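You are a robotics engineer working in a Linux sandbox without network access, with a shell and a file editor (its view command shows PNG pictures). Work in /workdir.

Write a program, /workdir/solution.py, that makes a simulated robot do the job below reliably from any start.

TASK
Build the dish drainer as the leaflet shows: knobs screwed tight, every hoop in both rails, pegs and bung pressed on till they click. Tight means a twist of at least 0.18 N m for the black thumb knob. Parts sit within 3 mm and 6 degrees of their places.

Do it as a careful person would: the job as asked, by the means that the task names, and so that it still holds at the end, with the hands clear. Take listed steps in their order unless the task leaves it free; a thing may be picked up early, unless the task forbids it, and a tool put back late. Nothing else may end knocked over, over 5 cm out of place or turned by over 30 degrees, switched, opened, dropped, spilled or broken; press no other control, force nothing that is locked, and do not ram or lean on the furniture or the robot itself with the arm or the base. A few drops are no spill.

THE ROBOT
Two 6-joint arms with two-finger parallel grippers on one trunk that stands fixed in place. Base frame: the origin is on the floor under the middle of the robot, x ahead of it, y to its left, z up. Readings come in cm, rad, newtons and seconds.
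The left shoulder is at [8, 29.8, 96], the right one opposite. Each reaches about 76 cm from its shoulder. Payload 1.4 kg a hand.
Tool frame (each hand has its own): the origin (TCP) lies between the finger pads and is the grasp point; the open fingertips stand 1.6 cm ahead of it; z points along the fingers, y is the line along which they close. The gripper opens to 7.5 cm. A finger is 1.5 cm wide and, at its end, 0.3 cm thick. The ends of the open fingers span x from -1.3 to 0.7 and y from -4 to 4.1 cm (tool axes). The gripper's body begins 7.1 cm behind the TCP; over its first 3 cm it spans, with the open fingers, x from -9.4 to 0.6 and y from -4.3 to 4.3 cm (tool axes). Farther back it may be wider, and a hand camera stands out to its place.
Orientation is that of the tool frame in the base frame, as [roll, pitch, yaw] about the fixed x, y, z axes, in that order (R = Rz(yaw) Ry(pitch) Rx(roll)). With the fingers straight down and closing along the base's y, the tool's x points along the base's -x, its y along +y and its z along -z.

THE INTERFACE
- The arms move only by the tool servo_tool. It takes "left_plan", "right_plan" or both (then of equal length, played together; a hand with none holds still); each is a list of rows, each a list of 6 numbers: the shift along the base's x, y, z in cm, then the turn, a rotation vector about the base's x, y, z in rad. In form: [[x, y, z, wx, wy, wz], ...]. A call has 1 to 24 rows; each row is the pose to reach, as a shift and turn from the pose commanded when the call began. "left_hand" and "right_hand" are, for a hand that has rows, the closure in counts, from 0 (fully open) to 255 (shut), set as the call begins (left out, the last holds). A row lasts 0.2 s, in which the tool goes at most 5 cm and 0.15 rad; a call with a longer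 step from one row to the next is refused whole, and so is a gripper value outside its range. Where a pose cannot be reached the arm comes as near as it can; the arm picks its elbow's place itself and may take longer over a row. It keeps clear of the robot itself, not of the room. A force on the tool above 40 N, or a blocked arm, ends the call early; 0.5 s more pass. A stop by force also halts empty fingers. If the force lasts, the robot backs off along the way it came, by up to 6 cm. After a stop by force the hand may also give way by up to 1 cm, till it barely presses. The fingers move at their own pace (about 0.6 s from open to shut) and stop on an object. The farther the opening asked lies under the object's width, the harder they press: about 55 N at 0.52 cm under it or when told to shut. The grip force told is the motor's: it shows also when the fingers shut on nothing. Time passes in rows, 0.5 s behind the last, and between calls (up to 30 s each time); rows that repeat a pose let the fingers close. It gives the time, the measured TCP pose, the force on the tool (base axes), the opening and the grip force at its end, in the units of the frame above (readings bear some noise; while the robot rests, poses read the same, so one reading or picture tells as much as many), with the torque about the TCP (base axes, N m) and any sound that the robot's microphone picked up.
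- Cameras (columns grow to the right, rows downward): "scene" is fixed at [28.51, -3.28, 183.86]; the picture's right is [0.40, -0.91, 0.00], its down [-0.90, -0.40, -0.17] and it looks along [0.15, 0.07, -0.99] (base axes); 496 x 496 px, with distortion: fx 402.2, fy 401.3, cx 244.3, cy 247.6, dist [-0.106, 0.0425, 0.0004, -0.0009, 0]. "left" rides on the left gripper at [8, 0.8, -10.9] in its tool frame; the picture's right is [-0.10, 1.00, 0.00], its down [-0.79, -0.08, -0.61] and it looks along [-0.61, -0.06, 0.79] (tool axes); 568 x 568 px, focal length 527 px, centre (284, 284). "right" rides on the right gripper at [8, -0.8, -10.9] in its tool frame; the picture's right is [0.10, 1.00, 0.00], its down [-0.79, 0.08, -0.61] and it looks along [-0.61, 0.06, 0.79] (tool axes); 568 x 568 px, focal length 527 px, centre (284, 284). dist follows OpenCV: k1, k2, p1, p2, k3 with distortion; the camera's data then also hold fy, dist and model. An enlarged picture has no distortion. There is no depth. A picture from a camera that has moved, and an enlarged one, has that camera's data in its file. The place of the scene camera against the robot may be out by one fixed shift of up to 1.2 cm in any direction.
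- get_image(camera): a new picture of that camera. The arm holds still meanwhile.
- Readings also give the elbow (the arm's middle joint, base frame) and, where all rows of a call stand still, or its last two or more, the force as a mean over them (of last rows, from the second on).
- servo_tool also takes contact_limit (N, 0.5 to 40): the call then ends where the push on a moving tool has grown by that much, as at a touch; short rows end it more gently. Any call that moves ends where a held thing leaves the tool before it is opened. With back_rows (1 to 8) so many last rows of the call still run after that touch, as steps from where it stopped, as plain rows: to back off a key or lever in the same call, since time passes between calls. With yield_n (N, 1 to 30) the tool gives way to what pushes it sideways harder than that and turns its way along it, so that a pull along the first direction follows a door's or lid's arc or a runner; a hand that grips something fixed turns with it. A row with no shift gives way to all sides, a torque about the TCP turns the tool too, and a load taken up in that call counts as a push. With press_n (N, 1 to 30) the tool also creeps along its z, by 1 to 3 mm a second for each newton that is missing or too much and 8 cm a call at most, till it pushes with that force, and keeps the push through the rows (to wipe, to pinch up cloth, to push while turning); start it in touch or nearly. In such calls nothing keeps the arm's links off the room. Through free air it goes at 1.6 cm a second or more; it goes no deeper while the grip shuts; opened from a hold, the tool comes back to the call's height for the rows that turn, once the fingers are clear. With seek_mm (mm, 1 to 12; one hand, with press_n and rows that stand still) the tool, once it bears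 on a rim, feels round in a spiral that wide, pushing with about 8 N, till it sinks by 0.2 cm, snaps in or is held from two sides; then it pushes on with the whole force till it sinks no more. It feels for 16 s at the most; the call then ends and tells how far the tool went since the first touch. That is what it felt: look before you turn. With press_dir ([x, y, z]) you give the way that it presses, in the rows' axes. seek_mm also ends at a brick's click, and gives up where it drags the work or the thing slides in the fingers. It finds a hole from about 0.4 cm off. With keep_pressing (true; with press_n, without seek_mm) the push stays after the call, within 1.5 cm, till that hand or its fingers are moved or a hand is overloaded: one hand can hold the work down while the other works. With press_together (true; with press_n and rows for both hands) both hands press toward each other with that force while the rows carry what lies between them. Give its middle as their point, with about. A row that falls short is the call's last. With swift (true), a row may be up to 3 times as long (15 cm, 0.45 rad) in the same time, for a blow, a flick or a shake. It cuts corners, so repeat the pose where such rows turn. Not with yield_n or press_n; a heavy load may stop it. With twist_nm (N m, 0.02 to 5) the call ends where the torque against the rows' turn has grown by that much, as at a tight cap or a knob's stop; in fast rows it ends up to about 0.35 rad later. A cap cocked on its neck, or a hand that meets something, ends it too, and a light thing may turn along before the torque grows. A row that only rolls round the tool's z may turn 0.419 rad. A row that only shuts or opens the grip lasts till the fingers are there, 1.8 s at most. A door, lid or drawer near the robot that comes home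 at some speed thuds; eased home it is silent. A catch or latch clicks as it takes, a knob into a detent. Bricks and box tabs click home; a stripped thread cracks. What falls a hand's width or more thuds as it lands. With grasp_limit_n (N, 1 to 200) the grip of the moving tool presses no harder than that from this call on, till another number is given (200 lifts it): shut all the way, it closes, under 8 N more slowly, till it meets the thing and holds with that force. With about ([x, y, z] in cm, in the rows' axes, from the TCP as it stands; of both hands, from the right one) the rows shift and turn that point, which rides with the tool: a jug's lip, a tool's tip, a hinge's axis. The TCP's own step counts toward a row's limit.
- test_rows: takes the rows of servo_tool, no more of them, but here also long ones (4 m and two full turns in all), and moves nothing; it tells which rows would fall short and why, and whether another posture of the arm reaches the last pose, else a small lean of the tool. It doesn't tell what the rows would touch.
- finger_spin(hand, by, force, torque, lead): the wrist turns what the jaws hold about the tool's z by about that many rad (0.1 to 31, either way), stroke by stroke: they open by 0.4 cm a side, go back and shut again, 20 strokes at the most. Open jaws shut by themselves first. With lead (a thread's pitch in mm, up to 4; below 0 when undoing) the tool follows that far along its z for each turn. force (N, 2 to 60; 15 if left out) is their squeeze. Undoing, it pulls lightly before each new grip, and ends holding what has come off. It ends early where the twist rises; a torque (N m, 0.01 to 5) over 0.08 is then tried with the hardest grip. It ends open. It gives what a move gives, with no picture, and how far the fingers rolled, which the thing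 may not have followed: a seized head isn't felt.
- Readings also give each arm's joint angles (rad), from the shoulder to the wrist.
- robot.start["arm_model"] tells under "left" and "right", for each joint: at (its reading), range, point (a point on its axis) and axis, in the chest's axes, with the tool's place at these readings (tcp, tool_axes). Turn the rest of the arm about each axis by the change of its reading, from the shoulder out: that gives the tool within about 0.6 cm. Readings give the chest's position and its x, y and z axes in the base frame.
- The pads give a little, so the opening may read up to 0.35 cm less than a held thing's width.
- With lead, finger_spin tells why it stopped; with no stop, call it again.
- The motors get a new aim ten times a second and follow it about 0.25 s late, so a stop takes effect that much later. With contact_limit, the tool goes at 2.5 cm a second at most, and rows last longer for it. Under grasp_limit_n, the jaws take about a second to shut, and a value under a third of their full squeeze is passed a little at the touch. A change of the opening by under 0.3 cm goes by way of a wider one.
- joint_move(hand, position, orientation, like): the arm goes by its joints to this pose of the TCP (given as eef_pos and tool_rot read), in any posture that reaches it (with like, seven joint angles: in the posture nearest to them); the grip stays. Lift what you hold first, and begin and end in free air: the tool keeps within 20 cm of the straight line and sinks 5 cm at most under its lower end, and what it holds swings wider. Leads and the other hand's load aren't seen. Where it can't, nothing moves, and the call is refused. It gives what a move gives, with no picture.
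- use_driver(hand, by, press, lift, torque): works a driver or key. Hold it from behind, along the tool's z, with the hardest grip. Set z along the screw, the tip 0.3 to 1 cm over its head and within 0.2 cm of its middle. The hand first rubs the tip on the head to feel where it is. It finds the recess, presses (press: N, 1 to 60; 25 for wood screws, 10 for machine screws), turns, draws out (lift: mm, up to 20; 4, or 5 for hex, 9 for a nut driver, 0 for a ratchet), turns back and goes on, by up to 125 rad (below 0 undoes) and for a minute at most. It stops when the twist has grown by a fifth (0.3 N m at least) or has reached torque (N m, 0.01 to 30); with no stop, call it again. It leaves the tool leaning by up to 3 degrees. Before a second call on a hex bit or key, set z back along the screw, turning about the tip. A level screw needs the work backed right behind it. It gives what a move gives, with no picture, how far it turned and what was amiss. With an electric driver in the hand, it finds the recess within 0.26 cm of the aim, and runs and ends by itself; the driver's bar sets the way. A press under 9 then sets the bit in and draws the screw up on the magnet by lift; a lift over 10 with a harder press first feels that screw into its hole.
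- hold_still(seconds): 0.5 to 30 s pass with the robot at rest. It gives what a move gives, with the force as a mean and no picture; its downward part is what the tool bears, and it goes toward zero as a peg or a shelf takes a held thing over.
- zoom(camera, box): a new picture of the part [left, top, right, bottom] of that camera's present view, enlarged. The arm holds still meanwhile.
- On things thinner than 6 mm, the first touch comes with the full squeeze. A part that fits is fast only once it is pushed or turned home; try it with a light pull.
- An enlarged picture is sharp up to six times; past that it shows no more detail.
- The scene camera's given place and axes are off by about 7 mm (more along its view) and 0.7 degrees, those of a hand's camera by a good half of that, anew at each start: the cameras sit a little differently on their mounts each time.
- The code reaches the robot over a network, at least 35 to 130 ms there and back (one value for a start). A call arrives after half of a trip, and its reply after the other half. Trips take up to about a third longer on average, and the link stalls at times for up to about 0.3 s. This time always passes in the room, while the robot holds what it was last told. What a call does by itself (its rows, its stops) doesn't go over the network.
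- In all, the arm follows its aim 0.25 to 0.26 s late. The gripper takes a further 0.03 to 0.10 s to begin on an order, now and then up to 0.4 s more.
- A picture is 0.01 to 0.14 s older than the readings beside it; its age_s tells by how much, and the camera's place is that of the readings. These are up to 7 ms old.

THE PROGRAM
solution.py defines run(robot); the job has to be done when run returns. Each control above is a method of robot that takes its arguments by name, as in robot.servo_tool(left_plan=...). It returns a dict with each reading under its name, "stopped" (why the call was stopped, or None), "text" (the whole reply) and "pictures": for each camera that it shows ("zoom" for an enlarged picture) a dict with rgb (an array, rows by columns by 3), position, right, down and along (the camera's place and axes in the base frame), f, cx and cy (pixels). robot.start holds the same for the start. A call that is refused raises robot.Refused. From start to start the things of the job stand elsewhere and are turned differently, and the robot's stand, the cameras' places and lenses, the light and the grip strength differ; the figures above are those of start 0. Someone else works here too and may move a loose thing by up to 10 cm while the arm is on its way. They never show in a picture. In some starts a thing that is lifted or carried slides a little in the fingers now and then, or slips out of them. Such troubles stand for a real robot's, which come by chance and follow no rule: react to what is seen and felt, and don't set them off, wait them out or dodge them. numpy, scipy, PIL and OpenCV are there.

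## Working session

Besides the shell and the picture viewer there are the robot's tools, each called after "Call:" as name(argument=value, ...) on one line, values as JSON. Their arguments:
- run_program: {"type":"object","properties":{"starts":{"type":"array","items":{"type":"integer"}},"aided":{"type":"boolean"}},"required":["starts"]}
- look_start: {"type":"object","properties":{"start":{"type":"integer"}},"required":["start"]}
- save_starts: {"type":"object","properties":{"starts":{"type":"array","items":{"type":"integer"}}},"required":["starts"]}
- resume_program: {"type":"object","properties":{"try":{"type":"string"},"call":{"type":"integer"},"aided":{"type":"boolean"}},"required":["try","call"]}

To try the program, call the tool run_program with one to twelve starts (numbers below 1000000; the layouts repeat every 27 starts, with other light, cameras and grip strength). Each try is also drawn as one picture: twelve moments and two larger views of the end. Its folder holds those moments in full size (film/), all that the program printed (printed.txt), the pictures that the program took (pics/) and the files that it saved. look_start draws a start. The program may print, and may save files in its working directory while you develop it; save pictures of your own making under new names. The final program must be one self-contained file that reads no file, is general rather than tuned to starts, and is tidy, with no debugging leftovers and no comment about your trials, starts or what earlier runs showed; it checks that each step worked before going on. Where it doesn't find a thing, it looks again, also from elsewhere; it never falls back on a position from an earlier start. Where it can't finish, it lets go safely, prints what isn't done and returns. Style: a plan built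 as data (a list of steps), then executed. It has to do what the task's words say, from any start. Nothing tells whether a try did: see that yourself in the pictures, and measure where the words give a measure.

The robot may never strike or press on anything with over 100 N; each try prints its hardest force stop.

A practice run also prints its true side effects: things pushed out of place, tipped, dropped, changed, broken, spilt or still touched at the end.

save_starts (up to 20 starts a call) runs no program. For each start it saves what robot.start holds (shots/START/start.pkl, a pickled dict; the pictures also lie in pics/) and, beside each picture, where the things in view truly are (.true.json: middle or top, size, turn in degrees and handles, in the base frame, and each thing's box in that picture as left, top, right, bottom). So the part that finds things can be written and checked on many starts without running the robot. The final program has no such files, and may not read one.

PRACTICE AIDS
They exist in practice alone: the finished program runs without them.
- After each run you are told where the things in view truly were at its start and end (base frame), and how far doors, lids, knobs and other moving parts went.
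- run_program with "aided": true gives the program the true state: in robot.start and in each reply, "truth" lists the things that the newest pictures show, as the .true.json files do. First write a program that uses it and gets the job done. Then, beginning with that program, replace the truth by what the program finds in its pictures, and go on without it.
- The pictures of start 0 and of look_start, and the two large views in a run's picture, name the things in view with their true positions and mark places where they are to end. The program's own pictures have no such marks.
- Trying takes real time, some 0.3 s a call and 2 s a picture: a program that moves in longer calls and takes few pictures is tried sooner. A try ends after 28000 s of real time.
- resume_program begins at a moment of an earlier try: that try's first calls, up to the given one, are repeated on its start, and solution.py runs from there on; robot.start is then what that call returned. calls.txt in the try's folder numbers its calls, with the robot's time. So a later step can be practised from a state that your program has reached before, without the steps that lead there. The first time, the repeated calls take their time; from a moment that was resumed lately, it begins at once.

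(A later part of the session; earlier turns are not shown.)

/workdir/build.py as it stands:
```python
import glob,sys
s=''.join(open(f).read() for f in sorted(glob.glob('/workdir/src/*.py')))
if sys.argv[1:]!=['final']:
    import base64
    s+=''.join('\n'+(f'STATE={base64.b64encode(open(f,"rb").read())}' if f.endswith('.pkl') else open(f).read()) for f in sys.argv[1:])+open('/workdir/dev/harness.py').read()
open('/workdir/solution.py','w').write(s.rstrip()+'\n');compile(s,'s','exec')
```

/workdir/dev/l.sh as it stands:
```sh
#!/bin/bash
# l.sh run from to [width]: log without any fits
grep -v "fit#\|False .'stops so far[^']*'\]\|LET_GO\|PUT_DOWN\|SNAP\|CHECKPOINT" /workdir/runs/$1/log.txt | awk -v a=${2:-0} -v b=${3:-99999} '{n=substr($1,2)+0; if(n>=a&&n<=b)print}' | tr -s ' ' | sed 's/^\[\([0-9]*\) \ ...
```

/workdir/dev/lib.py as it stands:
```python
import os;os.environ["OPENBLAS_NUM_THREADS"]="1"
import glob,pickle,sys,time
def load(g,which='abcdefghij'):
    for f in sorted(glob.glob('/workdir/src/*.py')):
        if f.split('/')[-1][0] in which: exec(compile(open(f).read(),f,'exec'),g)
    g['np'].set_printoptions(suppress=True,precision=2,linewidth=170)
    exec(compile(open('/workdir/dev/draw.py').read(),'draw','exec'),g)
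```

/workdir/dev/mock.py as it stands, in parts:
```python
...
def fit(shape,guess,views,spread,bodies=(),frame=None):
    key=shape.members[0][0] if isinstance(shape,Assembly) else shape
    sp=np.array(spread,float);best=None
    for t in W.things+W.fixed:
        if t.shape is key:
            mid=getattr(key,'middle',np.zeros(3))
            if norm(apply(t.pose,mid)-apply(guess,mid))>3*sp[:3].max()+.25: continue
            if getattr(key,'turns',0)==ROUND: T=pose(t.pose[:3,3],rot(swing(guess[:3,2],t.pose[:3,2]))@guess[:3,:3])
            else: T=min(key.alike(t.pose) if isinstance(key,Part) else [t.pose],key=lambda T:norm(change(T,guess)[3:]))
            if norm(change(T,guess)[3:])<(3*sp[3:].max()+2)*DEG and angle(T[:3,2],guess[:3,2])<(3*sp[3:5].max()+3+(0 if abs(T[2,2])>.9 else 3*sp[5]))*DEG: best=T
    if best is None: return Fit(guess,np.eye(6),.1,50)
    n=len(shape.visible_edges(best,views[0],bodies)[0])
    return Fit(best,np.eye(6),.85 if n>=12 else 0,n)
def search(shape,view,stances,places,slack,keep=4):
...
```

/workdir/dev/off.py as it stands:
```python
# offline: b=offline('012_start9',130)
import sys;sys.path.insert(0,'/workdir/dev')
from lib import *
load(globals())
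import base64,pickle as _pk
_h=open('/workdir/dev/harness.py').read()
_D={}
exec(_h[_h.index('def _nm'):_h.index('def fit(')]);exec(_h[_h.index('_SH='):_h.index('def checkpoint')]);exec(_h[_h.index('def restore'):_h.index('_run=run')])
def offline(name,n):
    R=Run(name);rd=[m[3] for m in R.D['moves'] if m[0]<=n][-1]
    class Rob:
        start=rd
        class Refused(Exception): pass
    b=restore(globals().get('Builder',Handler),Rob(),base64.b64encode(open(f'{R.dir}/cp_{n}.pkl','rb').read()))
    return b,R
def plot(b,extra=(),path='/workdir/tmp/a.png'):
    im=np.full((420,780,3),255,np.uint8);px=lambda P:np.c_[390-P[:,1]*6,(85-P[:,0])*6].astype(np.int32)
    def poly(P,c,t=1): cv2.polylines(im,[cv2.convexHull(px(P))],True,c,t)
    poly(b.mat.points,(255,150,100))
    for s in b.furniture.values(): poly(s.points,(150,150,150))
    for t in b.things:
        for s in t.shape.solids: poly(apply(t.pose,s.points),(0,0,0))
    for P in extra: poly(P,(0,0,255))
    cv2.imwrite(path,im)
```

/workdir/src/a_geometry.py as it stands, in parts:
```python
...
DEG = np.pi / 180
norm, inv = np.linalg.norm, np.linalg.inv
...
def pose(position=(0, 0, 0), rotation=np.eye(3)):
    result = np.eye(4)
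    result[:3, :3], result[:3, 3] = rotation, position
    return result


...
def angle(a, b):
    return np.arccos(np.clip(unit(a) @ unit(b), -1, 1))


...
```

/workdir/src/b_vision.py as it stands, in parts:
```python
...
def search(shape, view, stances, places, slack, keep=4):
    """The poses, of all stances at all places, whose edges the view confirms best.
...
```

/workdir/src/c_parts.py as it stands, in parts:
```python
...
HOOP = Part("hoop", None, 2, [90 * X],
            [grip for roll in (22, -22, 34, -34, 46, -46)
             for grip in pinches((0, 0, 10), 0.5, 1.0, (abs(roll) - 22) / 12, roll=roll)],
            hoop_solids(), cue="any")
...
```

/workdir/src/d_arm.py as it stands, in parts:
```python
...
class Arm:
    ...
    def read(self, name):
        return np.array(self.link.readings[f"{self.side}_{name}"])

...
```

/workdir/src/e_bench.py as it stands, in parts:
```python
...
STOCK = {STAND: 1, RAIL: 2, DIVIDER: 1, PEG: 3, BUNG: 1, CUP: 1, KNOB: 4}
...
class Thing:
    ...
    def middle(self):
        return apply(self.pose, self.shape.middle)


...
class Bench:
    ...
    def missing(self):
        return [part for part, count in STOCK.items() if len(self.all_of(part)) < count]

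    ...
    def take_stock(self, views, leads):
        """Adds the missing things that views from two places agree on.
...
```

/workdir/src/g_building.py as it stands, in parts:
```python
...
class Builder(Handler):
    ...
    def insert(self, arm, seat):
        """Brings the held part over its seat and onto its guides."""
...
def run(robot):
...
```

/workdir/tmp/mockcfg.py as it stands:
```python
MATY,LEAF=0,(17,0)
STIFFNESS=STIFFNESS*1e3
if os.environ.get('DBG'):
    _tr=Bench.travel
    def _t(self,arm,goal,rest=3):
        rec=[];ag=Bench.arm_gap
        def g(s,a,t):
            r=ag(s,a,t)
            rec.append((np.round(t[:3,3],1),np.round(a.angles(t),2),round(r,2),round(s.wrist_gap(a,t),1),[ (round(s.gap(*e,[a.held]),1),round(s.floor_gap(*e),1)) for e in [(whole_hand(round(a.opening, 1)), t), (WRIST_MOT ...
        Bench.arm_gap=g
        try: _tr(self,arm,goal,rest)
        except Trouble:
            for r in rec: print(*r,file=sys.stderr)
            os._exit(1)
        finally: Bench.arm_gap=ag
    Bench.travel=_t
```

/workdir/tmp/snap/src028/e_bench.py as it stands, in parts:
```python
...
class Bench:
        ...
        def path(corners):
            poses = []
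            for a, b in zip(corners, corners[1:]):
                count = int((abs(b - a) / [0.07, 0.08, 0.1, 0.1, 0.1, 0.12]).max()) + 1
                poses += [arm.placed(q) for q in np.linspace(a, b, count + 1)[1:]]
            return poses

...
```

```bash
cd /workdir && sed -i 's/Fit(guess,np.eye(6),.1,50)/Fit(guess,np.eye(6),.1,50,.1)/; s/.85 if n>=12 else 0,n)/.85 if n>=12 else 0,n,.85)/' dev/mock.py && time python dev/mock.py 2 3 5 7 8 11 13 16 2>&1 | tail -20 | cut -c1-250
```

```text
2 sim 1385 cpu 82 puts 12 hits [] base [42.9 -5.6] rows [30, 30, 30, 30] The dish drainer is built.
3 sim 1443 cpu 88 puts 13 hits [] base [40. -3.] rows [30, 30, 30, 30] The dish drainer is built.
7 sim 1224 cpu 63 puts 8 hits [] base [40.4 -5. ] rows [30, 30, 30, 30] The dish drainer is built.
5 sim 1455 cpu 84 puts 13 hits [] base [38.  0.] rows [23, 24, 30, 30] The dish drainer is built.
8 sim 1287 cpu 79 puts 9 hits [] base [39.1  1. ] rows [30, 31, 30, 30] The dish drainer is built.
11 sim 1259 cpu 77 puts 8 hits [] base [37.  1.] rows [30, 31, 30, 31] The dish drainer is built.
16 sim 1299 cpu 68 puts 9 hits [] base [43.1 -5. ] rows [30, 30, 30, 30] The dish drainer is built.
13 sim 1451 cpu 91 puts 14 hits [] base [39.1 -1.8] rows [30, 30, 29, 31] The dish drainer is built.
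real	5m22.227s
user	10m26.250s
sys	0m0.635s
```

```bash
cd /workdir && cat > dev/resurvey.py <<'E'
# resurvey.py run... : replays the first survey on its recorded pictures
import sys;sys.path.insert(0,'/workdir/dev')
from off import *
import re,time
for name in sys.argv[1:]:
    log=open(f'runs/{name}/log.txt').read()
    cp=int(re.search(r'CHECKPOINT (\d+) find the parts',log)[1]);a=int(re.search(r' p(\d+) \d+s\] SURVEY',log)[1]);z=int(re.search(r' p(\d+) \d+s\] (EXAMINE|TROUBLE)',log)[1])
    b,R=offline(name,cp);old=b.things;b.things=[b.base];b.stand=None
    views,leads=[],{p:[] for p in STOCK};t0=time.time()
    for n in range(a+1,z+1):
        views.append(R.pic(n));b.take_stock(views,leads);views[-1].cues.clear()
        if not b.missing(): break
    bad=[(t.shape.name,t.middle.round(1).tolist(),round(angle(t.pose[:3,2],Z)/DEG)) for t in b.things[1:] if t.shape is not HOOP and min(norm(t.middle-o.middle) for o in old if o.shape is t.shape)>1.5]
    print(name,len(views),'of',z-a,'missing',[p.name for p in b.missing()],'differs',bad,round(time.time()-t0),'s')
E
python dev/resurvey.py 034_start56 034_start111 034_start86 034_start88 034_start89 034_start112 > tmp/s1.txt 2>&1 & python dev/resurvey.py 034_start114 034_start117 034_start120 034_start122 034_start123 034_start124 033_start70 033_start57 033_start108; wait; cat tmp/s1.txt
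```

```text
034_start114 17 of 17 missing [] differs [] 35 s
034_start117 15 of 15 missing [] differs [] 33 s
034_start120 28 of 28 missing [] differs [] 33 s
034_start122 14 of 14 missing [] differs [] 29 s
034_start123 13 of 13 missing [] differs [] 34 s
034_start124 21 of 21 missing [] differs [] 31 s
033_start70 22 of 22 missing [] differs [] 35 s
033_start57 14 of 14 missing [] differs [] 27 s
033_start108 17 of 17 missing [] differs [('knob', [55.4, -30.1, 76.2], 89)] 40 s
034_start56 16 of 16 missing [] differs [('rail', [48.5, 8.2, 75.3], 5), ('rail', [39.3, 12.9, 75.4], 4), ('cup', [76.7, -26.9, 76.9], 94)] 34 s
034_start111 16 of 30 missing [] differs [] 36 s
034_start86 14 of 15 missing [] differs [] 30 s
034_start88 17 of 17 missing [] differs [('cup', [65.4, -28.4, 76.7], 12)] 32 s
034_start89 14 of 14 missing [] differs [] 28 s
034_start112 17 of 18 missing [] differs [] 34 s
```

```bash
cd /workdir && python build.py && rm -rf tmp/snap/src035 && cp -r src tmp/snap/src035
```

```text
(no output)
```

Call:
run_program(starts=[135,136,137,138,140,142,143,144,145,146,148,151], aided=true)

```text
start 135: the program ran to its end; ended at 2021 s after 999 calls; force stops 0; side effects: none; picture: runs/035_start135/film.png
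truly, at the start (base frame, cm): drainer base middle [57.0, 11.0, 76.5], turned -90.0 degrees; beech rail middle [31.1, 25.7, 75.0], turned 91.0 degrees; beech rail middle [41.0, 13.6, 75.7], turned 106.0 degrees; wire hoop middle [39.8, 42.0, 80.2], turned -90.0 degrees; wire hoop middle [44.4, 42.0, 80.2], turned -90.0 degrees; wire hoop middle [49.0, 42.0, 80.2], turned -90.0 degrees; wire hoop middle [53.6, 42.0, 80.2], turned -90.0 degrees; wire hoop middle [58.2, 42.0, 80.2], turned -90.0 degrees; wire hoop middle [62.8, 42.0, 80.2], turned -90.0 degrees; cutlery cup middle [60.5, -24.4, 78.7], turned -116.0 degrees; cutlery divider middle [48.8, -37.4, 78.9], turned 144.0 degrees; black thumb knob middle [44.8, -13.2, 75.6], turned -120.0 degrees; black thumb knob middle [34.0, -15.4, 75.6], turned 89.0 degrees; black thumb knob middle [56.9, -31.3, 75.0], turned -179.0 degrees; black thumb knob middle [38.8, -19.2, 75.6], turned 41.0 degrees; glass peg middle [33.9, -24.7, 79.4], turned 9.0 degrees
truly, at the end (base frame, cm): drainer base middle [40.3, 11.4, 76.5], turned -92.0 degrees; beech rail middle [35.5, 17.1, 76.3], turned 88.0 degrees; beech rail middle [45.4, 16.8, 76.3], turned 88.0 degrees; wire hoop middle [40.2, 9.5, 80.4], turned 179.0 degrees; wire hoop middle [40.3, 12.5, 80.4], turned 179.0 degrees; wire hoop middle [40.4, 15.6, 80.4], turned 178.0 degrees; wire hoop middle [40.5, 18.4, 80.4], turned 178.0 degrees; wire hoop middle [40.5, 21.2, 80.4], turned 178.0 degrees; wire hoop middle [60.8, 36.4, 76.3], turned -45.0 degrees; cutlery cup middle [60.5, -24.4, 78.7], turned -116.0 degrees; cutlery divider middle [48.8, -37.4, 78.9], turned 144.0 degrees; black thumb knob middle [35.7, 28.6, 78.2], turned -117.0 degrees; black thumb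 knob middle [45.7, 28.3, 78.2], turned 77.0 degrees; black thumb knob middle [35.1, 5.6, 78.2], turned -27.0 degrees; black thumb knob middle [45.1, 5.3, 78.2], turned -64.0 degrees; glass peg middle [33.9, -24.7, 79.4], turned 9.0 degrees
mount hoop 6: the hoop does not go down
mount hoop 6: a hoop is not in the stand
mount hoop 6: a hoop is not in the stand
mount hoop 6: a hoop is not in the stand
mount hoop 6: a hoop is not in the stand
Not done: mount hoop 6, mount cup 1, mount divider 1, mount peg 1, mount peg 2, mount peg 3
calls 999 pics 255 sim 2021.1 real 2376 cpu 232

start 136: the program ran to its end; ended at 1579 s after 802 calls; force stops 0; side effects: none; picture: runs/035_start136/film.png
truly, at the start (base frame, cm): drainer base middle [57.0, 11.0, 76.5], turned -90.0 degrees; beech rail middle [36.5, 16.0, 75.7], turned -90.0 degrees; beech rail middle [42.5, 16.0, 75.7], turned -90.0 degrees; wire hoop middle [39.8, 42.0, 80.2], turned -90.0 degrees; wire hoop middle [44.4, 42.0, 80.2], turned -90.0 degrees; wire hoop middle [49.0, 42.0, 80.2], turned -90.0 degrees; wire hoop middle [53.6, 42.0, 80.2], turned -90.0 degrees; wire hoop middle [58.2, 42.0, 80.2], turned -90.0 degrees; wire hoop middle [62.8, 42.0, 80.2], turned -90.0 degrees; cutlery cup middle [50.2, -28.5, 78.7], turned 69.0 degrees; cutlery divider middle [40.1, -17.3, 79.6], turned -80.0 degrees; black thumb knob middle [44.0, 0.1, 75.6], turned 155.0 degrees; black thumb knob middle [43.2, -26.5, 75.6], turned -113.0 degrees; black thumb knob middle [40.8, -32.4, 74.9], turned -110.0 degrees; black thumb knob middle [39.2, -8.9, 75.6], turned 57.0 degrees; glass peg middle [33.5, -24.4, 79.4], turned -169.0 degrees
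truly, at the end (base frame, cm): drainer base middle [38.9, 33.7, 77.8], turned -128.0 degrees; beech rail middle [46.2, 35.0, 78.2], turned -128.0 degrees; beech rail middle [38.3, 41.2, 77.8], turned 52.0 degrees; wire hoop middle [48.9, 58.1, 79.9], turned -128.0 degrees; wire hoop middle [52.4, 55.3, 80.1], turned -128.0 degrees; wire hoop middle [56.0, 52.4, 80.2], turned -128.0 degrees; wire hoop middle [59.6, 49.6, 80.4], turned -128.0 degrees; wire hoop middle [63.2, 46.7, 80.5], turned -128.0 degrees; wire hoop middle [66.8, 43.9, 80.7], turned -128.0 degrees; cutlery cup middle [50.2, -28.5, 78.7], turned 69.0 degrees; cutlery divider middle [40.1, -17.3, 79.6], turned -80.0 degrees; black thumb knob middle [53.1, 43.9, 81.0], turned -109.0 degrees; black thumb knob middle [45.3, 50.1, 80.6], turned -139.0 degrees; black thumb knob middle [39.0, 25.9, 79.2], turned 3.0 degrees; black thumb knob middle [45.6, -33.9, 74.9], turned -62.0 degrees; glass peg middle [33.5, -24.4, 79.4], turned -169.0 degrees
mount knob 3: the knob does not get tight
mount knob 3: the knob is not in its place
mount knob 3: the base has moved
mount knob 3: the left arm was stopped: stopped in row 1 (left hand): the held thing left the tool; the commanded pose is now the measured one
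mount knob 3: the base is not to be found
Not done: mount knob 3, mount knob 4, mount bung 1, mount hoop 1, mount hoop 2, mount hoop 3, mount hoop 4, mount hoop 5, mount hoop 6, mount cup 1, mount divider 1, mount peg 1, mount peg 2, mount peg 3
calls 802 pics 195 sim 1579.3 real 1924 cpu 208

start 137: the program ran to its end; ended at 2685 s after 1429 calls; force stops 0; side effects: none; picture: runs/035_start137/film.png
truly, at the start (base frame, cm): drainer base middle [60.9, 3.4, 76.5], turned -90.0 degrees; beech rail middle [37.4, 12.8, 75.7], turned -96.0 degrees; beech rail middle [46.4, 8.4, 75.7], turned -90.0 degrees; wire hoop middle [43.7, 34.4, 80.2], turned -90.0 degrees; wire hoop middle [48.3, 34.4, 80.2], turned -90.0 degrees; wire hoop middle [52.9, 34.4, 80.2], turned -90.0 degrees; wire hoop middle [57.5, 34.4, 80.2], turned -90.0 degrees; wire hoop middle [62.1, 34.4, 80.2], turned -90.0 degrees; wire hoop middle [66.7, 34.4, 80.2], turned -90.0 degrees; cutlery cup middle [74.4, -25.9, 78.5], turned -151.0 degrees; cutlery divider middle [61.3, -28.5, 79.6], turned 41.0 degrees; black thumb knob middle [48.0, -15.6, 75.6], turned -17.0 degrees; black thumb knob middle [43.2, -18.2, 75.6], turned 16.0 degrees; black thumb knob middle [37.6, -11.5, 75.6], turned -84.0 degrees; black thumb knob middle [54.9, -19.8, 75.6], turned -169.0 degrees; glass peg middle [38.5, -31.6, 79.4], turned -58.0 degrees
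truly, at the end (base frame, cm): drainer base middle [45.3, -6.2, 76.5], turned -98.0 degrees; beech rail middle [41.1, 0.0, 76.3], turned -98.0 degrees; beech rail middle [50.9, -1.4, 76.3], turned -98.0 degrees; wire hoop middle [44.9, -8.0, 80.4], turned 172.0 degrees; wire hoop middle [45.4, -5.0, 80.4], turned 172.0 degrees; wire hoop middle [45.8, -2.3, 80.4], turned 172.0 degrees; wire hoop middle [46.3, 0.9, 80.4], turned 172.0 degrees; wire hoop middle [46.6, 3.8, 80.4], turned 172.0 degrees; wire hoop middle [47.0, 6.7, 80.4], turned 172.0 degrees; cutlery cup middle [48.3, -21.4, 79.3], turned -117.0 degrees; cutlery divider middle [48.2, -21.5, 80.6], turned 82.0 degrees; black thumb knob middle [49.4, -12.8, 78.2], turned -69.0 degrees; black thumb knob middle [52.6, 10.0, 78.2], turned 95.0 degrees; black thumb knob middle [39.5, -11.4, 78.2], turned 43.0 degrees; black thumb knob middle [42.7, 11.4, 78.2], turned -125.0 degrees; glass peg middle [43.7, -16.9, 80.0], turned -21.0 degrees
bring the base within reach: the knob has moved
mount knob 1: the knob does not get tight
mount cup 1: the cup cannot be gripped where it lies
mount cup 1: the cup cannot be gripped where it lies
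The dish drainer is built.
calls 1429 pics 336 sim 2684.8 real 2930 cpu 292

start 138: the program ran to its end; ended at 2199 s after 1084 calls; force stops 0; side effects: none; picture: runs/035_start138/film.png
truly, at the start (base frame, cm): drainer base middle [57.0, 11.0, 76.5], turned -90.0 degrees; beech rail middle [31.0, 17.0, 75.0], turned -91.0 degrees; beech rail middle [42.5, 16.0, 75.7], turned -90.0 degrees; wire hoop middle [39.8, 42.0, 80.2], turned -90.0 degrees; wire hoop middle [44.4, 42.0, 80.2], turned -90.0 degrees; wire hoop middle [49.0, 42.0, 80.2], turned -90.0 degrees; wire hoop middle [53.6, 42.0, 80.2], turned -90.0 degrees; wire hoop middle [58.2, 42.0, 80.2], turned -90.0 degrees; wire hoop middle [62.8, 42.0, 80.2], turned -90.0 degrees; cutlery cup middle [42.1, -2.9, 78.7], turned -2.0 degrees; cutlery divider middle [38.4, -15.3, 79.6], turned 20.0 degrees; black thumb knob middle [60.4, -27.0, 75.6], turned -96.0 degrees; black thumb knob middle [38.7, -36.4, 74.9], turned -125.0 degrees; black thumb knob middle [70.0, -16.8, 75.2], turned 129.0 degrees; black thumb knob middle [30.9, -8.4, 75.3], turned -89.0 degrees; glass peg middle [46.5, -36.4, 75.1], turned 0.0 degrees
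truly, at the end (base frame, cm): drainer base middle [40.3, 13.4, 76.5], turned -90.0 degrees; beech rail middle [35.3, 18.9, 76.3], turned -90.0 degrees; beech rail middle [45.3, 18.9, 76.3], turned -90.0 degrees; wire hoop middle [40.3, 11.5, 80.4], turned -179.0 degrees; wire hoop middle [40.3, 14.5, 80.4], turned -179.0 degrees; wire hoop middle [40.3, 17.6, 80.4], turned -180.0 degrees; wire hoop middle [40.3, 20.6, 80.4], turned -180.0 degrees; wire hoop middle [40.3, 23.6, 80.4], turned 180.0 degrees; wire hoop middle [66.1, 40.0, 75.3], turned -78.0 degrees; cutlery cup middle [41.5, -26.2, 78.7], turned -31.0 degrees; cutlery divider middle [38.4, -15.3, 79.6], turned 20.0 degrees; black thumb knob middle [45.3, 7.4, 78.2], turned 102.0 degrees; black thumb knob middle [35.3, 30.4, 78.2], turned -123.0 degrees; black thumb knob middle [35.3, 7.4, 78.2], turned -175.0 degrees; black thumb knob middle [45.3, 30.4, 78.2], turned 92.0 degrees; glass peg middle [46.5, -36.4, 75.1], turned 0.0 degrees
mount hoop 6: the hoop does not go down
mount hoop 6: a hoop is not in the stand
mount hoop 6: a hoop is not in the stand
mount hoop 6: a hoop is not in the stand
mount hoop 6: a hoop is not in the stand
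Not done: mount hoop 6, mount cup 1, mount divider 1, mount peg 1, mount peg 2, mount peg 3
calls 1084 pics 272 sim 2199.4 real 2487 cpu 255

start 140: the program ran to its end; ended at 2192 s after 1066 calls; force stops 0; side effects: none; picture: runs/035_start140/film.png
truly, at the start (base frame, cm): drainer base middle [52.0, 1.0, 76.5], turned -90.0 degrees; beech rail middle [31.1, 10.8, 75.7], turned 95.0 degrees; beech rail middle [37.5, 6.0, 75.7], turned -90.0 degrees; wire hoop middle [34.8, 32.0, 80.2], turned -90.0 degrees; wire hoop middle [39.4, 32.0, 80.2], turned -90.0 degrees; wire hoop middle [44.0, 32.0, 80.2], turned -90.0 degrees; wire hoop middle [48.6, 32.0, 80.2], turned -90.0 degrees; wire hoop middle [53.2, 32.0, 80.2], turned -90.0 degrees; wire hoop middle [57.8, 32.0, 80.2], turned -90.0 degrees; cutlery cup middle [58.8, -24.3, 78.7], turned 151.0 degrees; cutlery divider middle [56.7, -38.6, 79.6], turned -3.0 degrees; black thumb knob middle [33.8, -10.4, 75.6], turned -73.0 degrees; black thumb knob middle [54.6, -32.5, 75.6], turned -16.0 degrees; black thumb knob middle [72.3, -26.8, 74.9], turned 46.0 degrees; black thumb knob middle [25.9, -31.1, 74.9], turned 100.0 degrees; glass peg middle [29.4, -20.3, 79.4], turned 140.0 degrees
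truly, at the end (base frame, cm): drainer base middle [39.8, -1.2, 76.5], turned -94.0 degrees; beech rail middle [35.2, 4.7, 76.3], turned 86.0 degrees; beech rail middle [45.2, 4.0, 76.3], turned -94.0 degrees; wire hoop middle [39.6, -3.0, 80.4], turned 176.0 degrees; wire hoop middle [39.9, -0.1, 80.4], turned 176.0 degrees; wire hoop middle [40.1, 2.9, 80.4], turned 176.0 degrees; wire hoop middle [40.3, 5.9, 80.4], turned 176.0 degrees; wire hoop middle [40.6, 9.0, 80.4], turned 176.0 degrees; wire hoop middle [40.8, 11.9, 80.4], turned 176.0 degrees; cutlery cup middle [43.9, -16.2, 79.3], turned -139.0 degrees; cutlery divider middle [43.8, -16.2, 80.6], turned -4.0 degrees; black thumb knob middle [36.1, 16.1, 78.2], turned -32.0 degrees; black thumb knob middle [44.4, -7.5, 78.2], turned -163.0 degrees; black thumb knob middle [34.4, -6.8, 78.2], turned 40.0 degrees; black thumb knob middle [46.1, 15.4, 78.2], turned -91.0 degrees; glass peg middle [39.0, -12.0, 80.0], turned 149.0 degrees
The dish drainer is built.
calls 1066 pics 261 sim 2192.5 real 2478 cpu 222

start 142: the program ran to its end; ended at 2010 s after 981 calls; force stops 0; side effects: none; picture: runs/035_start142/film.png
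truly, at the start (base frame, cm): drainer base middle [54.4, 5.0, 76.5], turned -89.0 degrees; beech rail middle [31.5, 11.0, 75.7], turned -90.0 degrees; beech rail middle [37.5, 11.0, 75.7], turned -90.0 degrees; wire hoop middle [34.8, 37.0, 80.2], turned -90.0 degrees; wire hoop middle [39.4, 37.0, 80.2], turned -90.0 degrees; wire hoop middle [44.0, 37.0, 80.2], turned -90.0 degrees; wire hoop middle [48.6, 37.0, 80.2], turned -90.0 degrees; wire hoop middle [53.2, 37.0, 80.2], turned -90.0 degrees; wire hoop middle [57.8, 37.0, 80.2], turned -90.0 degrees; cutlery cup middle [65.4, -28.3, 78.5], turned -180.0 degrees; cutlery divider middle [44.4, -32.5, 79.6], turned 126.0 degrees; black thumb knob middle [26.5, 10.9, 74.9], turned -53.0 degrees; black thumb knob middle [39.0, -21.5, 75.6], turned -16.0 degrees; black thumb knob middle [26.0, -22.8, 74.9], turned -48.0 degrees; glass peg middle [37.3, -40.2, 78.7], turned -64.0 degrees; glass peg middle [55.6, -34.7, 79.4], turned -4.0 degrees
truly, at the end (base frame, cm): drainer base middle [42.7, -2.5, 76.5], turned -91.0 degrees; beech rail middle [47.8, 2.9, 76.3], turned -91.0 degrees; beech rail middle [37.8, 3.1, 76.3], turned -91.0 degrees; wire hoop middle [42.7, -4.5, 80.4], turned 179.0 degrees; wire hoop middle [42.7, -1.6, 80.4], turned 179.0 degrees; wire hoop middle [42.8, 1.6, 80.4], turned 179.0 degrees; wire hoop middle [42.8, 4.5, 80.4], turned 179.0 degrees; wire hoop middle [42.9, 7.6, 80.4], turned 179.0 degrees; wire hoop middle [43.0, 10.6, 80.4], turned 179.0 degrees; cutlery cup middle [47.5, -17.2, 79.3], turned 141.0 degrees; cutlery divider middle [47.5, -17.3, 80.6], turned 89.0 degrees; black thumb knob middle [48.0, 14.4, 78.2], turned 67.0 degrees; black thumb knob middle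 [47.6, -8.6, 78.2], turned 95.0 degrees; black thumb knob middle [37.6, -8.4, 78.2], turned 88.0 degrees; black thumb knob middle [38.0, 14.6, 78.2], turned -73.0 degrees; glass peg middle [42.5, -13.3, 80.0], turned -7.0 degrees
The dish drainer is built.
calls 981 pics 241 sim 2010.0 real 2397 cpu 224

start 143: the program ran to its end; ended at 2569 s after 1257 calls; force stops 0; side effects: none; picture: runs/035_start143/film.png
truly, at the start (base frame, cm): drainer base middle [57.1, 3.0, 76.5], turned -89.0 degrees; beech rail middle [36.5, 7.7, 75.7], turned -89.0 degrees; beech rail middle [42.5, 7.8, 75.7], turned -89.0 degrees; wire hoop middle [39.5, 33.8, 80.2], turned -89.0 degrees; wire hoop middle [44.1, 33.8, 80.2], turned -89.0 degrees; wire hoop middle [48.7, 33.9, 80.2], turned -89.0 degrees; wire hoop middle [53.3, 34.0, 80.2], turned -89.0 degrees; wire hoop middle [57.9, 34.0, 80.2], turned -89.0 degrees; wire hoop middle [62.5, 34.1, 80.2], turned -89.0 degrees; cutlery cup middle [37.6, -31.0, 78.7], turned -15.0 degrees; cutlery divider middle [54.8, -22.9, 79.6], turned -73.0 degrees; black thumb knob middle [32.3, -24.2, 75.2], turned 105.0 degrees; black thumb knob middle [43.4, -47.0, 74.9], turned 90.0 degrees; black thumb knob middle [31.3, -9.8, 74.9], turned -12.0 degrees; black thumb knob middle [56.6, -30.5, 75.6], turned 30.0 degrees; glass peg middle [36.0, -14.2, 79.4], turned 13.0 degrees
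truly, at the end (base frame, cm): drainer base middle [41.1, -1.3, 76.5], turned -92.0 degrees; beech rail middle [36.3, 4.4, 76.3], turned -92.0 degrees; beech rail middle [46.3, 4.0, 76.3], turned -92.0 degrees; wire hoop middle [41.0, -3.4, 80.4], turned 178.0 degrees; wire hoop middle [41.1, -0.2, 80.4], turned 179.0 degrees; wire hoop middle [41.2, 2.8, 80.4], turned 178.0 degrees; wire hoop middle [41.4, 5.8, 80.4], turned 178.0 degrees; wire hoop middle [41.5, 8.8, 80.4], turned 178.0 degrees; wire hoop middle [41.5, 11.6, 80.4], turned 178.0 degrees; cutlery cup middle [45.8, -16.1, 79.3], turned 12.0 degrees; cutlery divider middle [45.7, -16.1, 80.6], turned -2.0 degrees; black thumb knob middle [46.7, 15.5, 78.2], turned 172.0 degrees; black thumb knob middle [45.9, -7.5, 78.2], turned 169.0 degrees; black thumb knob middle [36.7, 15.9, 78.2], turned -4.0 degrees; black thumb knob middle [35.9, -7.1, 78.2], turned 36.0 degrees; glass peg middle [35.0, -11.8, 80.0], turned 97.0 degrees
bring the base within reach: the divider has moved
The dish drainer is built.
calls 1257 pics 323 sim 2568.9 real 2780 cpu 297

start 144: the program ran to its end; ended at 2297 s after 1090 calls; force stops 0; side effects: none; picture: runs/035_start144/film.png
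truly, at the start (base frame, cm): drainer base middle [51.9, 4.3, 76.5], turned -90.0 degrees; beech rail middle [31.4, 9.3, 75.7], turned -90.0 degrees; beech rail middle [37.4, 9.3, 75.7], turned -90.0 degrees; wire hoop middle [34.8, 35.3, 80.2], turned -90.0 degrees; wire hoop middle [39.4, 35.3, 80.2], turned -90.0 degrees; wire hoop middle [44.0, 35.3, 80.2], turned -90.0 degrees; wire hoop middle [48.6, 35.3, 80.2], turned -90.0 degrees; wire hoop middle [53.2, 35.3, 80.2], turned -90.0 degrees; wire hoop middle [57.8, 35.3, 80.2], turned -90.0 degrees; cutlery cup middle [42.2, -28.4, 78.7], turned -179.0 degrees; cutlery divider middle [56.3, -33.9, 79.6], turned -48.0 degrees; black thumb knob middle [44.6, -48.1, 74.9], turned -126.0 degrees; black thumb knob middle [28.8, -17.3, 75.6], turned -133.0 degrees; black thumb knob middle [38.9, -20.8, 75.6], turned 5.0 degrees; glass peg middle [33.9, -11.0, 79.4], turned 144.0 degrees; glass peg middle [63.3, -28.6, 79.4], turned -106.0 degrees
truly, at the end (base frame, cm): drainer base middle [41.5, 2.8, 76.5], turned -98.0 degrees; beech rail middle [37.2, 8.9, 76.3], turned -98.0 degrees; beech rail middle [47.1, 7.6, 76.3], turned -98.0 degrees; wire hoop middle [41.1, 0.7, 80.4], turned 173.0 degrees; wire hoop middle [41.6, 3.9, 80.4], turned 173.0 degrees; wire hoop middle [42.0, 6.8, 80.4], turned 173.0 degrees; wire hoop middle [42.3, 9.8, 80.4], turned 173.0 degrees; wire hoop middle [42.8, 12.8, 80.4], turned 173.0 degrees; wire hoop middle [43.2, 15.8, 80.4], turned 172.0 degrees; cutlery cup middle [44.6, -12.4, 79.3], turned -159.0 degrees; cutlery divider middle [44.5, -12.4, 80.6], turned -7.0 degrees; black thumb knob middle [45.6, -3.8, 78.2], turned -132.0 degrees; black thumb knob middle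 [35.7, -2.5, 78.2], turned -34.0 degrees; black thumb knob middle [38.8, 20.3, 78.2], turned -11.0 degrees; black thumb knob middle [48.7, 18.9, 78.2], turned -12.0 degrees; glass peg middle [34.3, -7.2, 80.0], turned -177.0 degrees
bring the base within reach: the left arm was stopped: stopped in row 7 (left hand): the held thing left the tool; the commanded pose is now the measured one
mount knob 2: the left arm was stopped: out of reach
The dish drainer is built.
calls 1090 pics 266 sim 2297.4 real 2675 cpu 259

start 145: the program ran to its end; ended at 2510 s after 1290 calls; force stops 0; side effects: none; picture: runs/035_start145/film.png
truly, at the start (base frame, cm): drainer base middle [52.0, 11.0, 76.5], turned -90.0 degrees; beech rail middle [31.5, 16.0, 75.7], turned -90.0 degrees; beech rail middle [37.5, 16.0, 75.7], turned -90.0 degrees; wire hoop middle [34.8, 42.0, 80.2], turned -90.0 degrees; wire hoop middle [39.4, 42.0, 80.2], turned -90.0 degrees; wire hoop middle [44.0, 42.0, 80.2], turned -90.0 degrees; wire hoop middle [48.6, 42.0, 80.2], turned -90.0 degrees; wire hoop middle [53.2, 42.0, 80.2], turned -90.0 degrees; wire hoop middle [57.8, 42.0, 80.2], turned -90.0 degrees; cutlery cup middle [33.7, -10.3, 78.7], turned -16.0 degrees; cutlery divider middle [48.0, -14.4, 79.6], turned -13.0 degrees; black thumb knob middle [27.0, 24.5, 75.2], turned -157.0 degrees; black thumb knob middle [48.1, -20.4, 75.6], turned -71.0 degrees; black thumb knob middle [26.1, -13.4, 74.9], turned -97.0 degrees; black thumb knob middle [28.9, -17.7, 75.6], turned -177.0 degrees; glass peg middle [41.8, -16.2, 79.4], turned 94.0 degrees
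truly, at the end (base frame, cm): drainer base middle [41.4, 11.6, 76.5], turned -93.0 degrees; beech rail middle [46.7, 16.9, 76.3], turned -93.0 degrees; beech rail middle [36.7, 17.4, 76.3], turned -93.0 degrees; wire hoop middle [41.3, 9.7, 80.4], turned 177.0 degrees; wire hoop middle [41.5, 12.7, 80.4], turned 177.0 degrees; wire hoop middle [41.6, 15.9, 80.4], turned 177.0 degrees; wire hoop middle [41.8, 18.3, 80.4], turned 177.0 degrees; wire hoop middle [41.9, 21.8, 80.4], turned 177.0 degrees; wire hoop middle [42.1, 24.7, 80.4], turned 177.0 degrees; cutlery cup middle [45.7, -3.3, 79.3], turned -30.0 degrees; cutlery divider middle [45.7, -3.4, 80.6], turned -3.0 degrees; black thumb knob middle [47.4, 28.3, 78.2], turned -81.0 degrees; black thumb knob middle [36.1, 5.9, 78.2], turned 48.0 degrees; black thumb knob middle [37.4, 28.9, 78.2], turned 178.0 degrees; black thumb knob middle [46.1, 5.3, 78.2], turned -109.0 degrees; glass peg middle [40.8, 0.8, 80.0], turned 120.0 degrees
The dish drainer is built.
calls 1290 pics 333 sim 2510.2 real 2884 cpu 290

start 146: the program ran to its end; ended at 2246 s after 1114 calls; force stops 0; side effects: none; picture: runs/035_start146/film.png
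truly, at the start (base frame, cm): drainer base middle [52.0, 6.0, 76.5], turned -90.0 degrees; beech rail middle [31.5, 11.0, 75.7], turned -90.0 degrees; beech rail middle [37.5, 11.0, 75.7], turned -90.0 degrees; wire hoop middle [34.8, 37.0, 80.2], turned -90.0 degrees; wire hoop middle [39.4, 37.0, 80.2], turned -90.0 degrees; wire hoop middle [44.0, 37.0, 80.2], turned -90.0 degrees; wire hoop middle [48.6, 37.0, 80.2], turned -90.0 degrees; wire hoop middle [53.2, 37.0, 80.2], turned -90.0 degrees; wire hoop middle [57.8, 37.0, 80.2], turned -90.0 degrees; cutlery cup middle [50.1, -41.8, 78.0], turned 39.0 degrees; cutlery divider middle [48.7, -23.1, 79.6], turned -104.0 degrees; black thumb knob middle [41.4, -28.8, 75.6], turned -76.0 degrees; black thumb knob middle [35.4, -30.2, 75.6], turned 100.0 degrees; black thumb knob middle [36.3, -39.8, 74.9], turned -61.0 degrees; black thumb knob middle [26.9, 1.2, 75.2], turned -83.0 degrees; glass peg middle [32.7, -15.5, 79.4], turned -120.0 degrees
truly, at the end (base frame, cm): drainer base middle [36.1, 2.2, 76.5], turned -94.0 degrees; beech rail middle [41.4, 7.4, 76.3], turned -94.0 degrees; beech rail middle [31.5, 8.0, 76.3], turned -94.0 degrees; wire hoop middle [35.9, 0.3, 80.4], turned 176.0 degrees; wire hoop middle [36.2, 3.3, 80.4], turned 176.0 degrees; wire hoop middle [36.3, 6.0, 80.4], turned 176.0 degrees; wire hoop middle [36.6, 9.3, 80.4], turned 176.0 degrees; wire hoop middle [36.8, 12.2, 80.4], turned 176.0 degrees; wire hoop middle [37.0, 15.5, 80.4], turned 176.0 degrees; cutlery cup middle [40.3, -12.8, 79.3], turned 82.0 degrees; cutlery divider middle [40.2, -12.9, 80.6], turned -93.0 degrees; black thumb knob middle [30.7, -3.5, 78.2], turned 89.0 degrees; black thumb knob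 middle [32.3, 19.5, 78.2], turned -115.0 degrees; black thumb knob middle [40.7, -4.2, 78.2], turned -21.0 degrees; black thumb knob middle [42.2, 18.8, 78.2], turned -28.0 degrees; glass peg middle [29.6, -8.2, 80.0], turned -66.0 degrees
The dish drainer is built.
calls 1114 pics 288 sim 2246.0 real 2662 cpu 264

start 148: the program ran to its end; ended at 2400 s after 1158 calls; force stops 0; side effects: none; picture: runs/035_start148/film.png
truly, at the start (base frame, cm): drainer base middle [56.1, 5.2, 76.5], turned -89.0 degrees; beech rail middle [35.5, 9.9, 75.7], turned -89.0 degrees; beech rail middle [41.5, 10.0, 75.7], turned -89.0 degrees; wire hoop middle [38.5, 35.9, 80.2], turned -89.0 degrees; wire hoop middle [43.1, 36.0, 80.2], turned -89.0 degrees; wire hoop middle [47.7, 36.1, 80.2], turned -89.0 degrees; wire hoop middle [52.3, 36.1, 80.2], turned -89.0 degrees; wire hoop middle [56.9, 36.2, 80.2], turned -89.0 degrees; wire hoop middle [61.5, 36.3, 80.2], turned -89.0 degrees; cutlery cup middle [63.8, -21.6, 78.7], turned -89.0 degrees; cutlery divider middle [54.8, -28.7, 79.6], turned 17.0 degrees; black thumb knob middle [30.7, -16.7, 74.9], turned -120.0 degrees; black thumb knob middle [51.6, -43.5, 74.9], turned -48.0 degrees; black thumb knob middle [30.9, -27.2, 75.3], turned -99.0 degrees; black thumb knob middle [45.7, -25.2, 75.6], turned -42.0 degrees; glass peg middle [65.4, -31.4, 79.4], turned 67.0 degrees
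truly, at the end (base frame, cm): drainer base middle [41.0, -1.6, 76.5], turned -94.0 degrees; beech rail middle [36.4, 4.3, 76.3], turned -94.0 degrees; beech rail middle [46.4, 3.6, 76.3], turned -94.0 degrees; wire hoop middle [40.9, -3.7, 80.4], turned 176.0 degrees; wire hoop middle [41.1, -0.6, 80.4], turned 177.0 degrees; wire hoop middle [41.3, 2.5, 80.4], turned 176.0 degrees; wire hoop middle [41.5, 5.5, 80.4], turned 176.0 degrees; wire hoop middle [41.7, 8.5, 80.4], turned 176.0 degrees; wire hoop middle [41.9, 11.5, 80.4], turned 176.0 degrees; cutlery cup middle [45.1, -16.6, 79.3], turned -73.0 degrees; cutlery divider middle [45.0, -16.7, 80.6], turned 85.0 degrees; black thumb knob middle [37.2, 15.7, 78.2], turned -35.0 degrees; black thumb knob middle [35.6, -7.2, 78.2], turned 56.0 degrees; black thumb knob middle [45.6, -7.9, 78.2], turned -129.0 degrees; black thumb knob middle [47.2, 15.0, 78.2], turned 53.0 degrees; glass peg middle [34.4, -12.0, 80.0], turned 164.0 degrees
The dish drainer is built.
calls 1158 pics 295 sim 2399.8 real 2642 cpu 249

start 151: the program ran to its end; ended at 1796 s after 831 calls; force stops 0; side effects: none; picture: runs/035_start151/film.png
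truly, at the start (base frame, cm): drainer base middle [52.1, -1.0, 76.5], turned -90.0 degrees; beech rail middle [31.6, 3.9, 75.7], turned -90.0 degrees; beech rail middle [37.6, 3.9, 75.7], turned -90.0 degrees; wire hoop middle [34.9, 29.9, 80.2], turned -90.0 degrees; wire hoop middle [39.5, 29.9, 80.2], turned -90.0 degrees; wire hoop middle [44.1, 30.0, 80.2], turned -90.0 degrees; wire hoop middle [48.7, 30.0, 80.2], turned -90.0 degrees; wire hoop middle [53.3, 30.0, 80.2], turned -90.0 degrees; wire hoop middle [57.9, 30.0, 80.2], turned -90.0 degrees; cutlery cup middle [49.6, -26.4, 78.7], turned -14.0 degrees; cutlery divider middle [43.7, -47.2, 75.9], turned 28.0 degrees; black thumb knob middle [26.5, -1.4, 74.9], turned 144.0 degrees; black thumb knob middle [29.5, -23.5, 75.6], turned -162.0 degrees; black thumb knob middle [28.8, -17.2, 75.6], turned -171.0 degrees; glass peg middle [63.3, -26.9, 79.4], turned 2.0 degrees; glass peg middle [58.8, -39.1, 79.4], turned 55.0 degrees
truly, at the end (base frame, cm): drainer base middle [43.1, -3.9, 76.5], turned -90.0 degrees; beech rail middle [48.1, 1.7, 76.3], turned -90.0 degrees; beech rail middle [38.1, 1.6, 76.3], turned -90.0 degrees; wire hoop middle [34.9, 29.9, 80.2], turned -90.0 degrees; wire hoop middle [39.5, 29.9, 80.2], turned -90.0 degrees; wire hoop middle [44.1, 29.9, 80.2], turned -90.0 degrees; wire hoop middle [48.7, 30.0, 80.2], turned -90.0 degrees; wire hoop middle [53.3, 30.0, 80.2], turned -90.0 degrees; wire hoop middle [57.9, 30.0, 80.2], turned -90.0 degrees; cutlery cup middle [43.3, -30.5, 78.7], turned -61.0 degrees; cutlery divider middle [43.7, -47.2, 75.9], turned 28.0 degrees; black thumb knob middle [48.0, 13.2, 78.2], turned -86.0 degrees; black thumb knob middle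 [48.2, -9.8, 78.3], turned 143.0 degrees; black thumb knob middle [38.0, 13.1, 78.2], turned 123.0 degrees; black thumb knob middle [44.7, -36.7, 75.6], turned 112.0 degrees; glass peg middle [49.4, -32.0, 79.4], turned -125.0 degrees
mount knob 3: the knob does not get tight
mount knob 3: the knob is not on its stud
mount knob 3: the knob is not on its stud
mount knob 3: the knob is not on its stud
mount knob 3: the knob is not on its stud
Not done: mount knob 3, mount knob 4, mount bung 1, mount hoop 1, mount hoop 2, mount hoop 3, mount hoop 4, mount hoop 5, mount hoop 6, mount cup 1, mount divider 1, mount peg 1, mount peg 2, mount peg 3
calls 831 pics 214 sim 1796.3 real 2106 cpu 237
```

```bash
cd /workdir; sh dev/l.sh 035_start151 0 9999 150 | awk '/===== mount knob 3/{f=1} f' | grep -v "REGRIP\|REPLY" | head -64
```

```text
579 p156 ===== mount knob 3
579 p156 EXAMINE knob@[27.3 -34.36 74.78] T86
587 p158 SET_ASIDE knob@[27.46 -34.77 74.84] T85 
587 p158 -> False
587 p158 EXAMINE peg@[33.75 -35.13 74.13] T0
589 p159 SET_ASIDE peg@[33.69 -35.12 74.11] T1 
589 p159 GRASP peg@[33.69 -35.12 74.11] T1 move(right c=3.0 g=0.25 z0=[0.13 -0.03 -0.99] to [49.51 -31.51 74.25] x1=[-0.71 0.69 -0.13])
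602 p162 -> True
602 p162 EXAMINE knob@[27.46 -34.77 74.84] T85
608 p164 SET_ASIDE knob@[27.58 -34.74 74.85] T85 
608 p164 GRASP knob@[27.58 -34.74 74.85] T85 move(right c=6.4 g=3.25 z0=[-0.21 0. -0.98] to [32.79 -30.88 75.58] x1=[0.24 0.95 0.18])
621 p167 -> True
621 p167 EXAMINE knob@[32.53 -30.94 75.46] T88
627 p169 SET_ASIDE knob@[32.3 -31.21 75.44] T87 
627 p169 GRASP knob@[32.3 -31.21 75.44] T87 move(right c=6.6 g=2.00 z0=[-0.1 -0.44 -0.89] to [37.39 -27.04 74.39] x1=[-0.59 -0.17 -0.79])
640 p172 -> True
640 p172 EXAMINE knob@[37. -27.1 74.06] T9
643 p173 GRASP knob@[36.81 -27.07 74.08] T0 move(right c=5.3 g=0.00 z0=[0. 0. -1.] to [47.74 -9.66 76.87] x1=[0.49 -0.87 -0.])
653 p176 sight [-0.04 0.25 4.3] hold [0.29 -0.01 -0.3 0.01 -0.17 0.] F [-0.5 -0.5 -0.6] -0.04 
655 p177 sight [-0.03 0.1 2.4] hold [0.29 -0.01 -0.31 0.01 -0.18 0.] F [-1.2 -0.9 3.5] -0.04 
657 p177 ready [0.04 0.05 1.48]
658 p177 enter True [0.02 0.01 0.61] hold [0.29 -0.01 -0.31 0.01 -0.18 0.] F [-2.1 -1.2 5.3] -0.09 
659 p177 turn {'twist_nm': 0.25} False M [0.13 -0.16 0.12] F [-10.9 -6.1 3.2] lag 2.0 j6 -0.384
664 p178 -> 0.63
665 p178 turn {'swift': True} False M [-0.3 -0.14 0.05] F [9.3 4. -0.4] lag 2.8 j6 1.716
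670 p179 -> 0.60
671 p179 turn {'swift': True} False M [-0.01 -0.55 0.06] F [4.4 1.9 3.4] lag 3.7 j6 1.679
676 p180 -> 0.47
677 p180 turn {'swift': True} False M [-0.4 0.67 0.06] F [10.4 4.5 0.2] lag 2.7 j6 1.841
682 p181 -> 0.45
683 p181 turn {'swift': True} False M [-0.04 -0.53 0.05] F [6.4 3. 0.7] lag 3.3 j6 1.688
688 p182 -> 0.43
689 p182 turn {'swift': True} False M [-0.13 -0.44 0.06] F [5.9 2.1 2.7] lag 3.2 j6 1.686
693 p183 -> 0.43
694 p183 turn {'swift': True} False M [-0.15 -0.55 0.08] F [6.5 0.9 2.2] lag 2.0 j6 1.85
699 p184 -> 0.39
700 p184 turn {'swift': True} False M [-0.14 -0.52 0.09] F [4.8 1.8 1.7] lag 3.4 j6 1.822
705 p185 -> 0.37
706 p185 turn {'swift': True} False M [-0.27 -0.15 0.09] F [6.7 3. 2.1] lag 3.2 j6 1.831
711 p186 -> 0.35
712 p186 turn {'swift': True} False M [-0.06 -0.67 0.06] F [5.6 3.3 0.4] lag 3.4 j6 1.829
717 p187 -> 0.32
718 p187 turn {'swift': True} False M [-0.09 -0.56 0.12] F [1.6 -0.4 0.] lag 1.6 j6 1.859
723 p188 -> 0.29
724 p188 turn {'swift': True} False M [-0.22 -0.26 0.07] F [6.1 1. 4.7] lag 3.4 j6 1.827
728 p189 -> 0.27
729 p189 turn {'swift': True} False M [-0.01 -0.73 0.14] F [1.8 -0.2 1.1] lag 2.0 j6 1.854
734 p190 -> 0.24
735 p190 turn {'swift': True} False M [-0.08 -0.48 0.09] F [3.8 0.5 2.4] lag 3.3 j6 1.829
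740 p191 -> 0.21
741 p191 turn {'swift': True} False M [-0.19 -0.49 0.03] F [5. 1. 3.] lag 3.3 j6 1.831
746 p192 -> 0.20
747 p192 turn {'twist_nm': 0.15} False M [-0.15 -0.47 0.11] F [5.3 1.6 2.6] lag 2.4 j6 1.843
751 p193 -> 0.17
752 p193 turn {'twist_nm': 0.15} False M [-0.06 -0.1 0.06] F [5. 0.7 1.6] lag 1.4 j6 1.861
752 p193 RECOVER
755 p193 CHECK_PLACE BASE@[43.07 -3.3 74.28] T0
759 p194 INSPECT knob@[48.24 -9.54 76.87] T0 
761 p195 -> [0. 0. 0.1 0.04 0.02 -0.]
761 p195 GRASP knob@[48.39 -9.45 76.98] T0 move(right c=4.9 g=0.00 z0=[0. -0. -1.] to [48.39 -9.45 76.87] x1=[-0.28 0.96 -0.])
770 p197 turn {'twist_nm': 0.25} False M [-0.07 -0.28 0.11] F [6.6 2.1 0.8] lag 2.0 j6 1.892
773 p198 TROUBLE in regrip the knob is not on its stud
773 p198 RECOVER
774 p198 CHECK_PLACE BASE@[43.11 -3.33 74.25] T0
```

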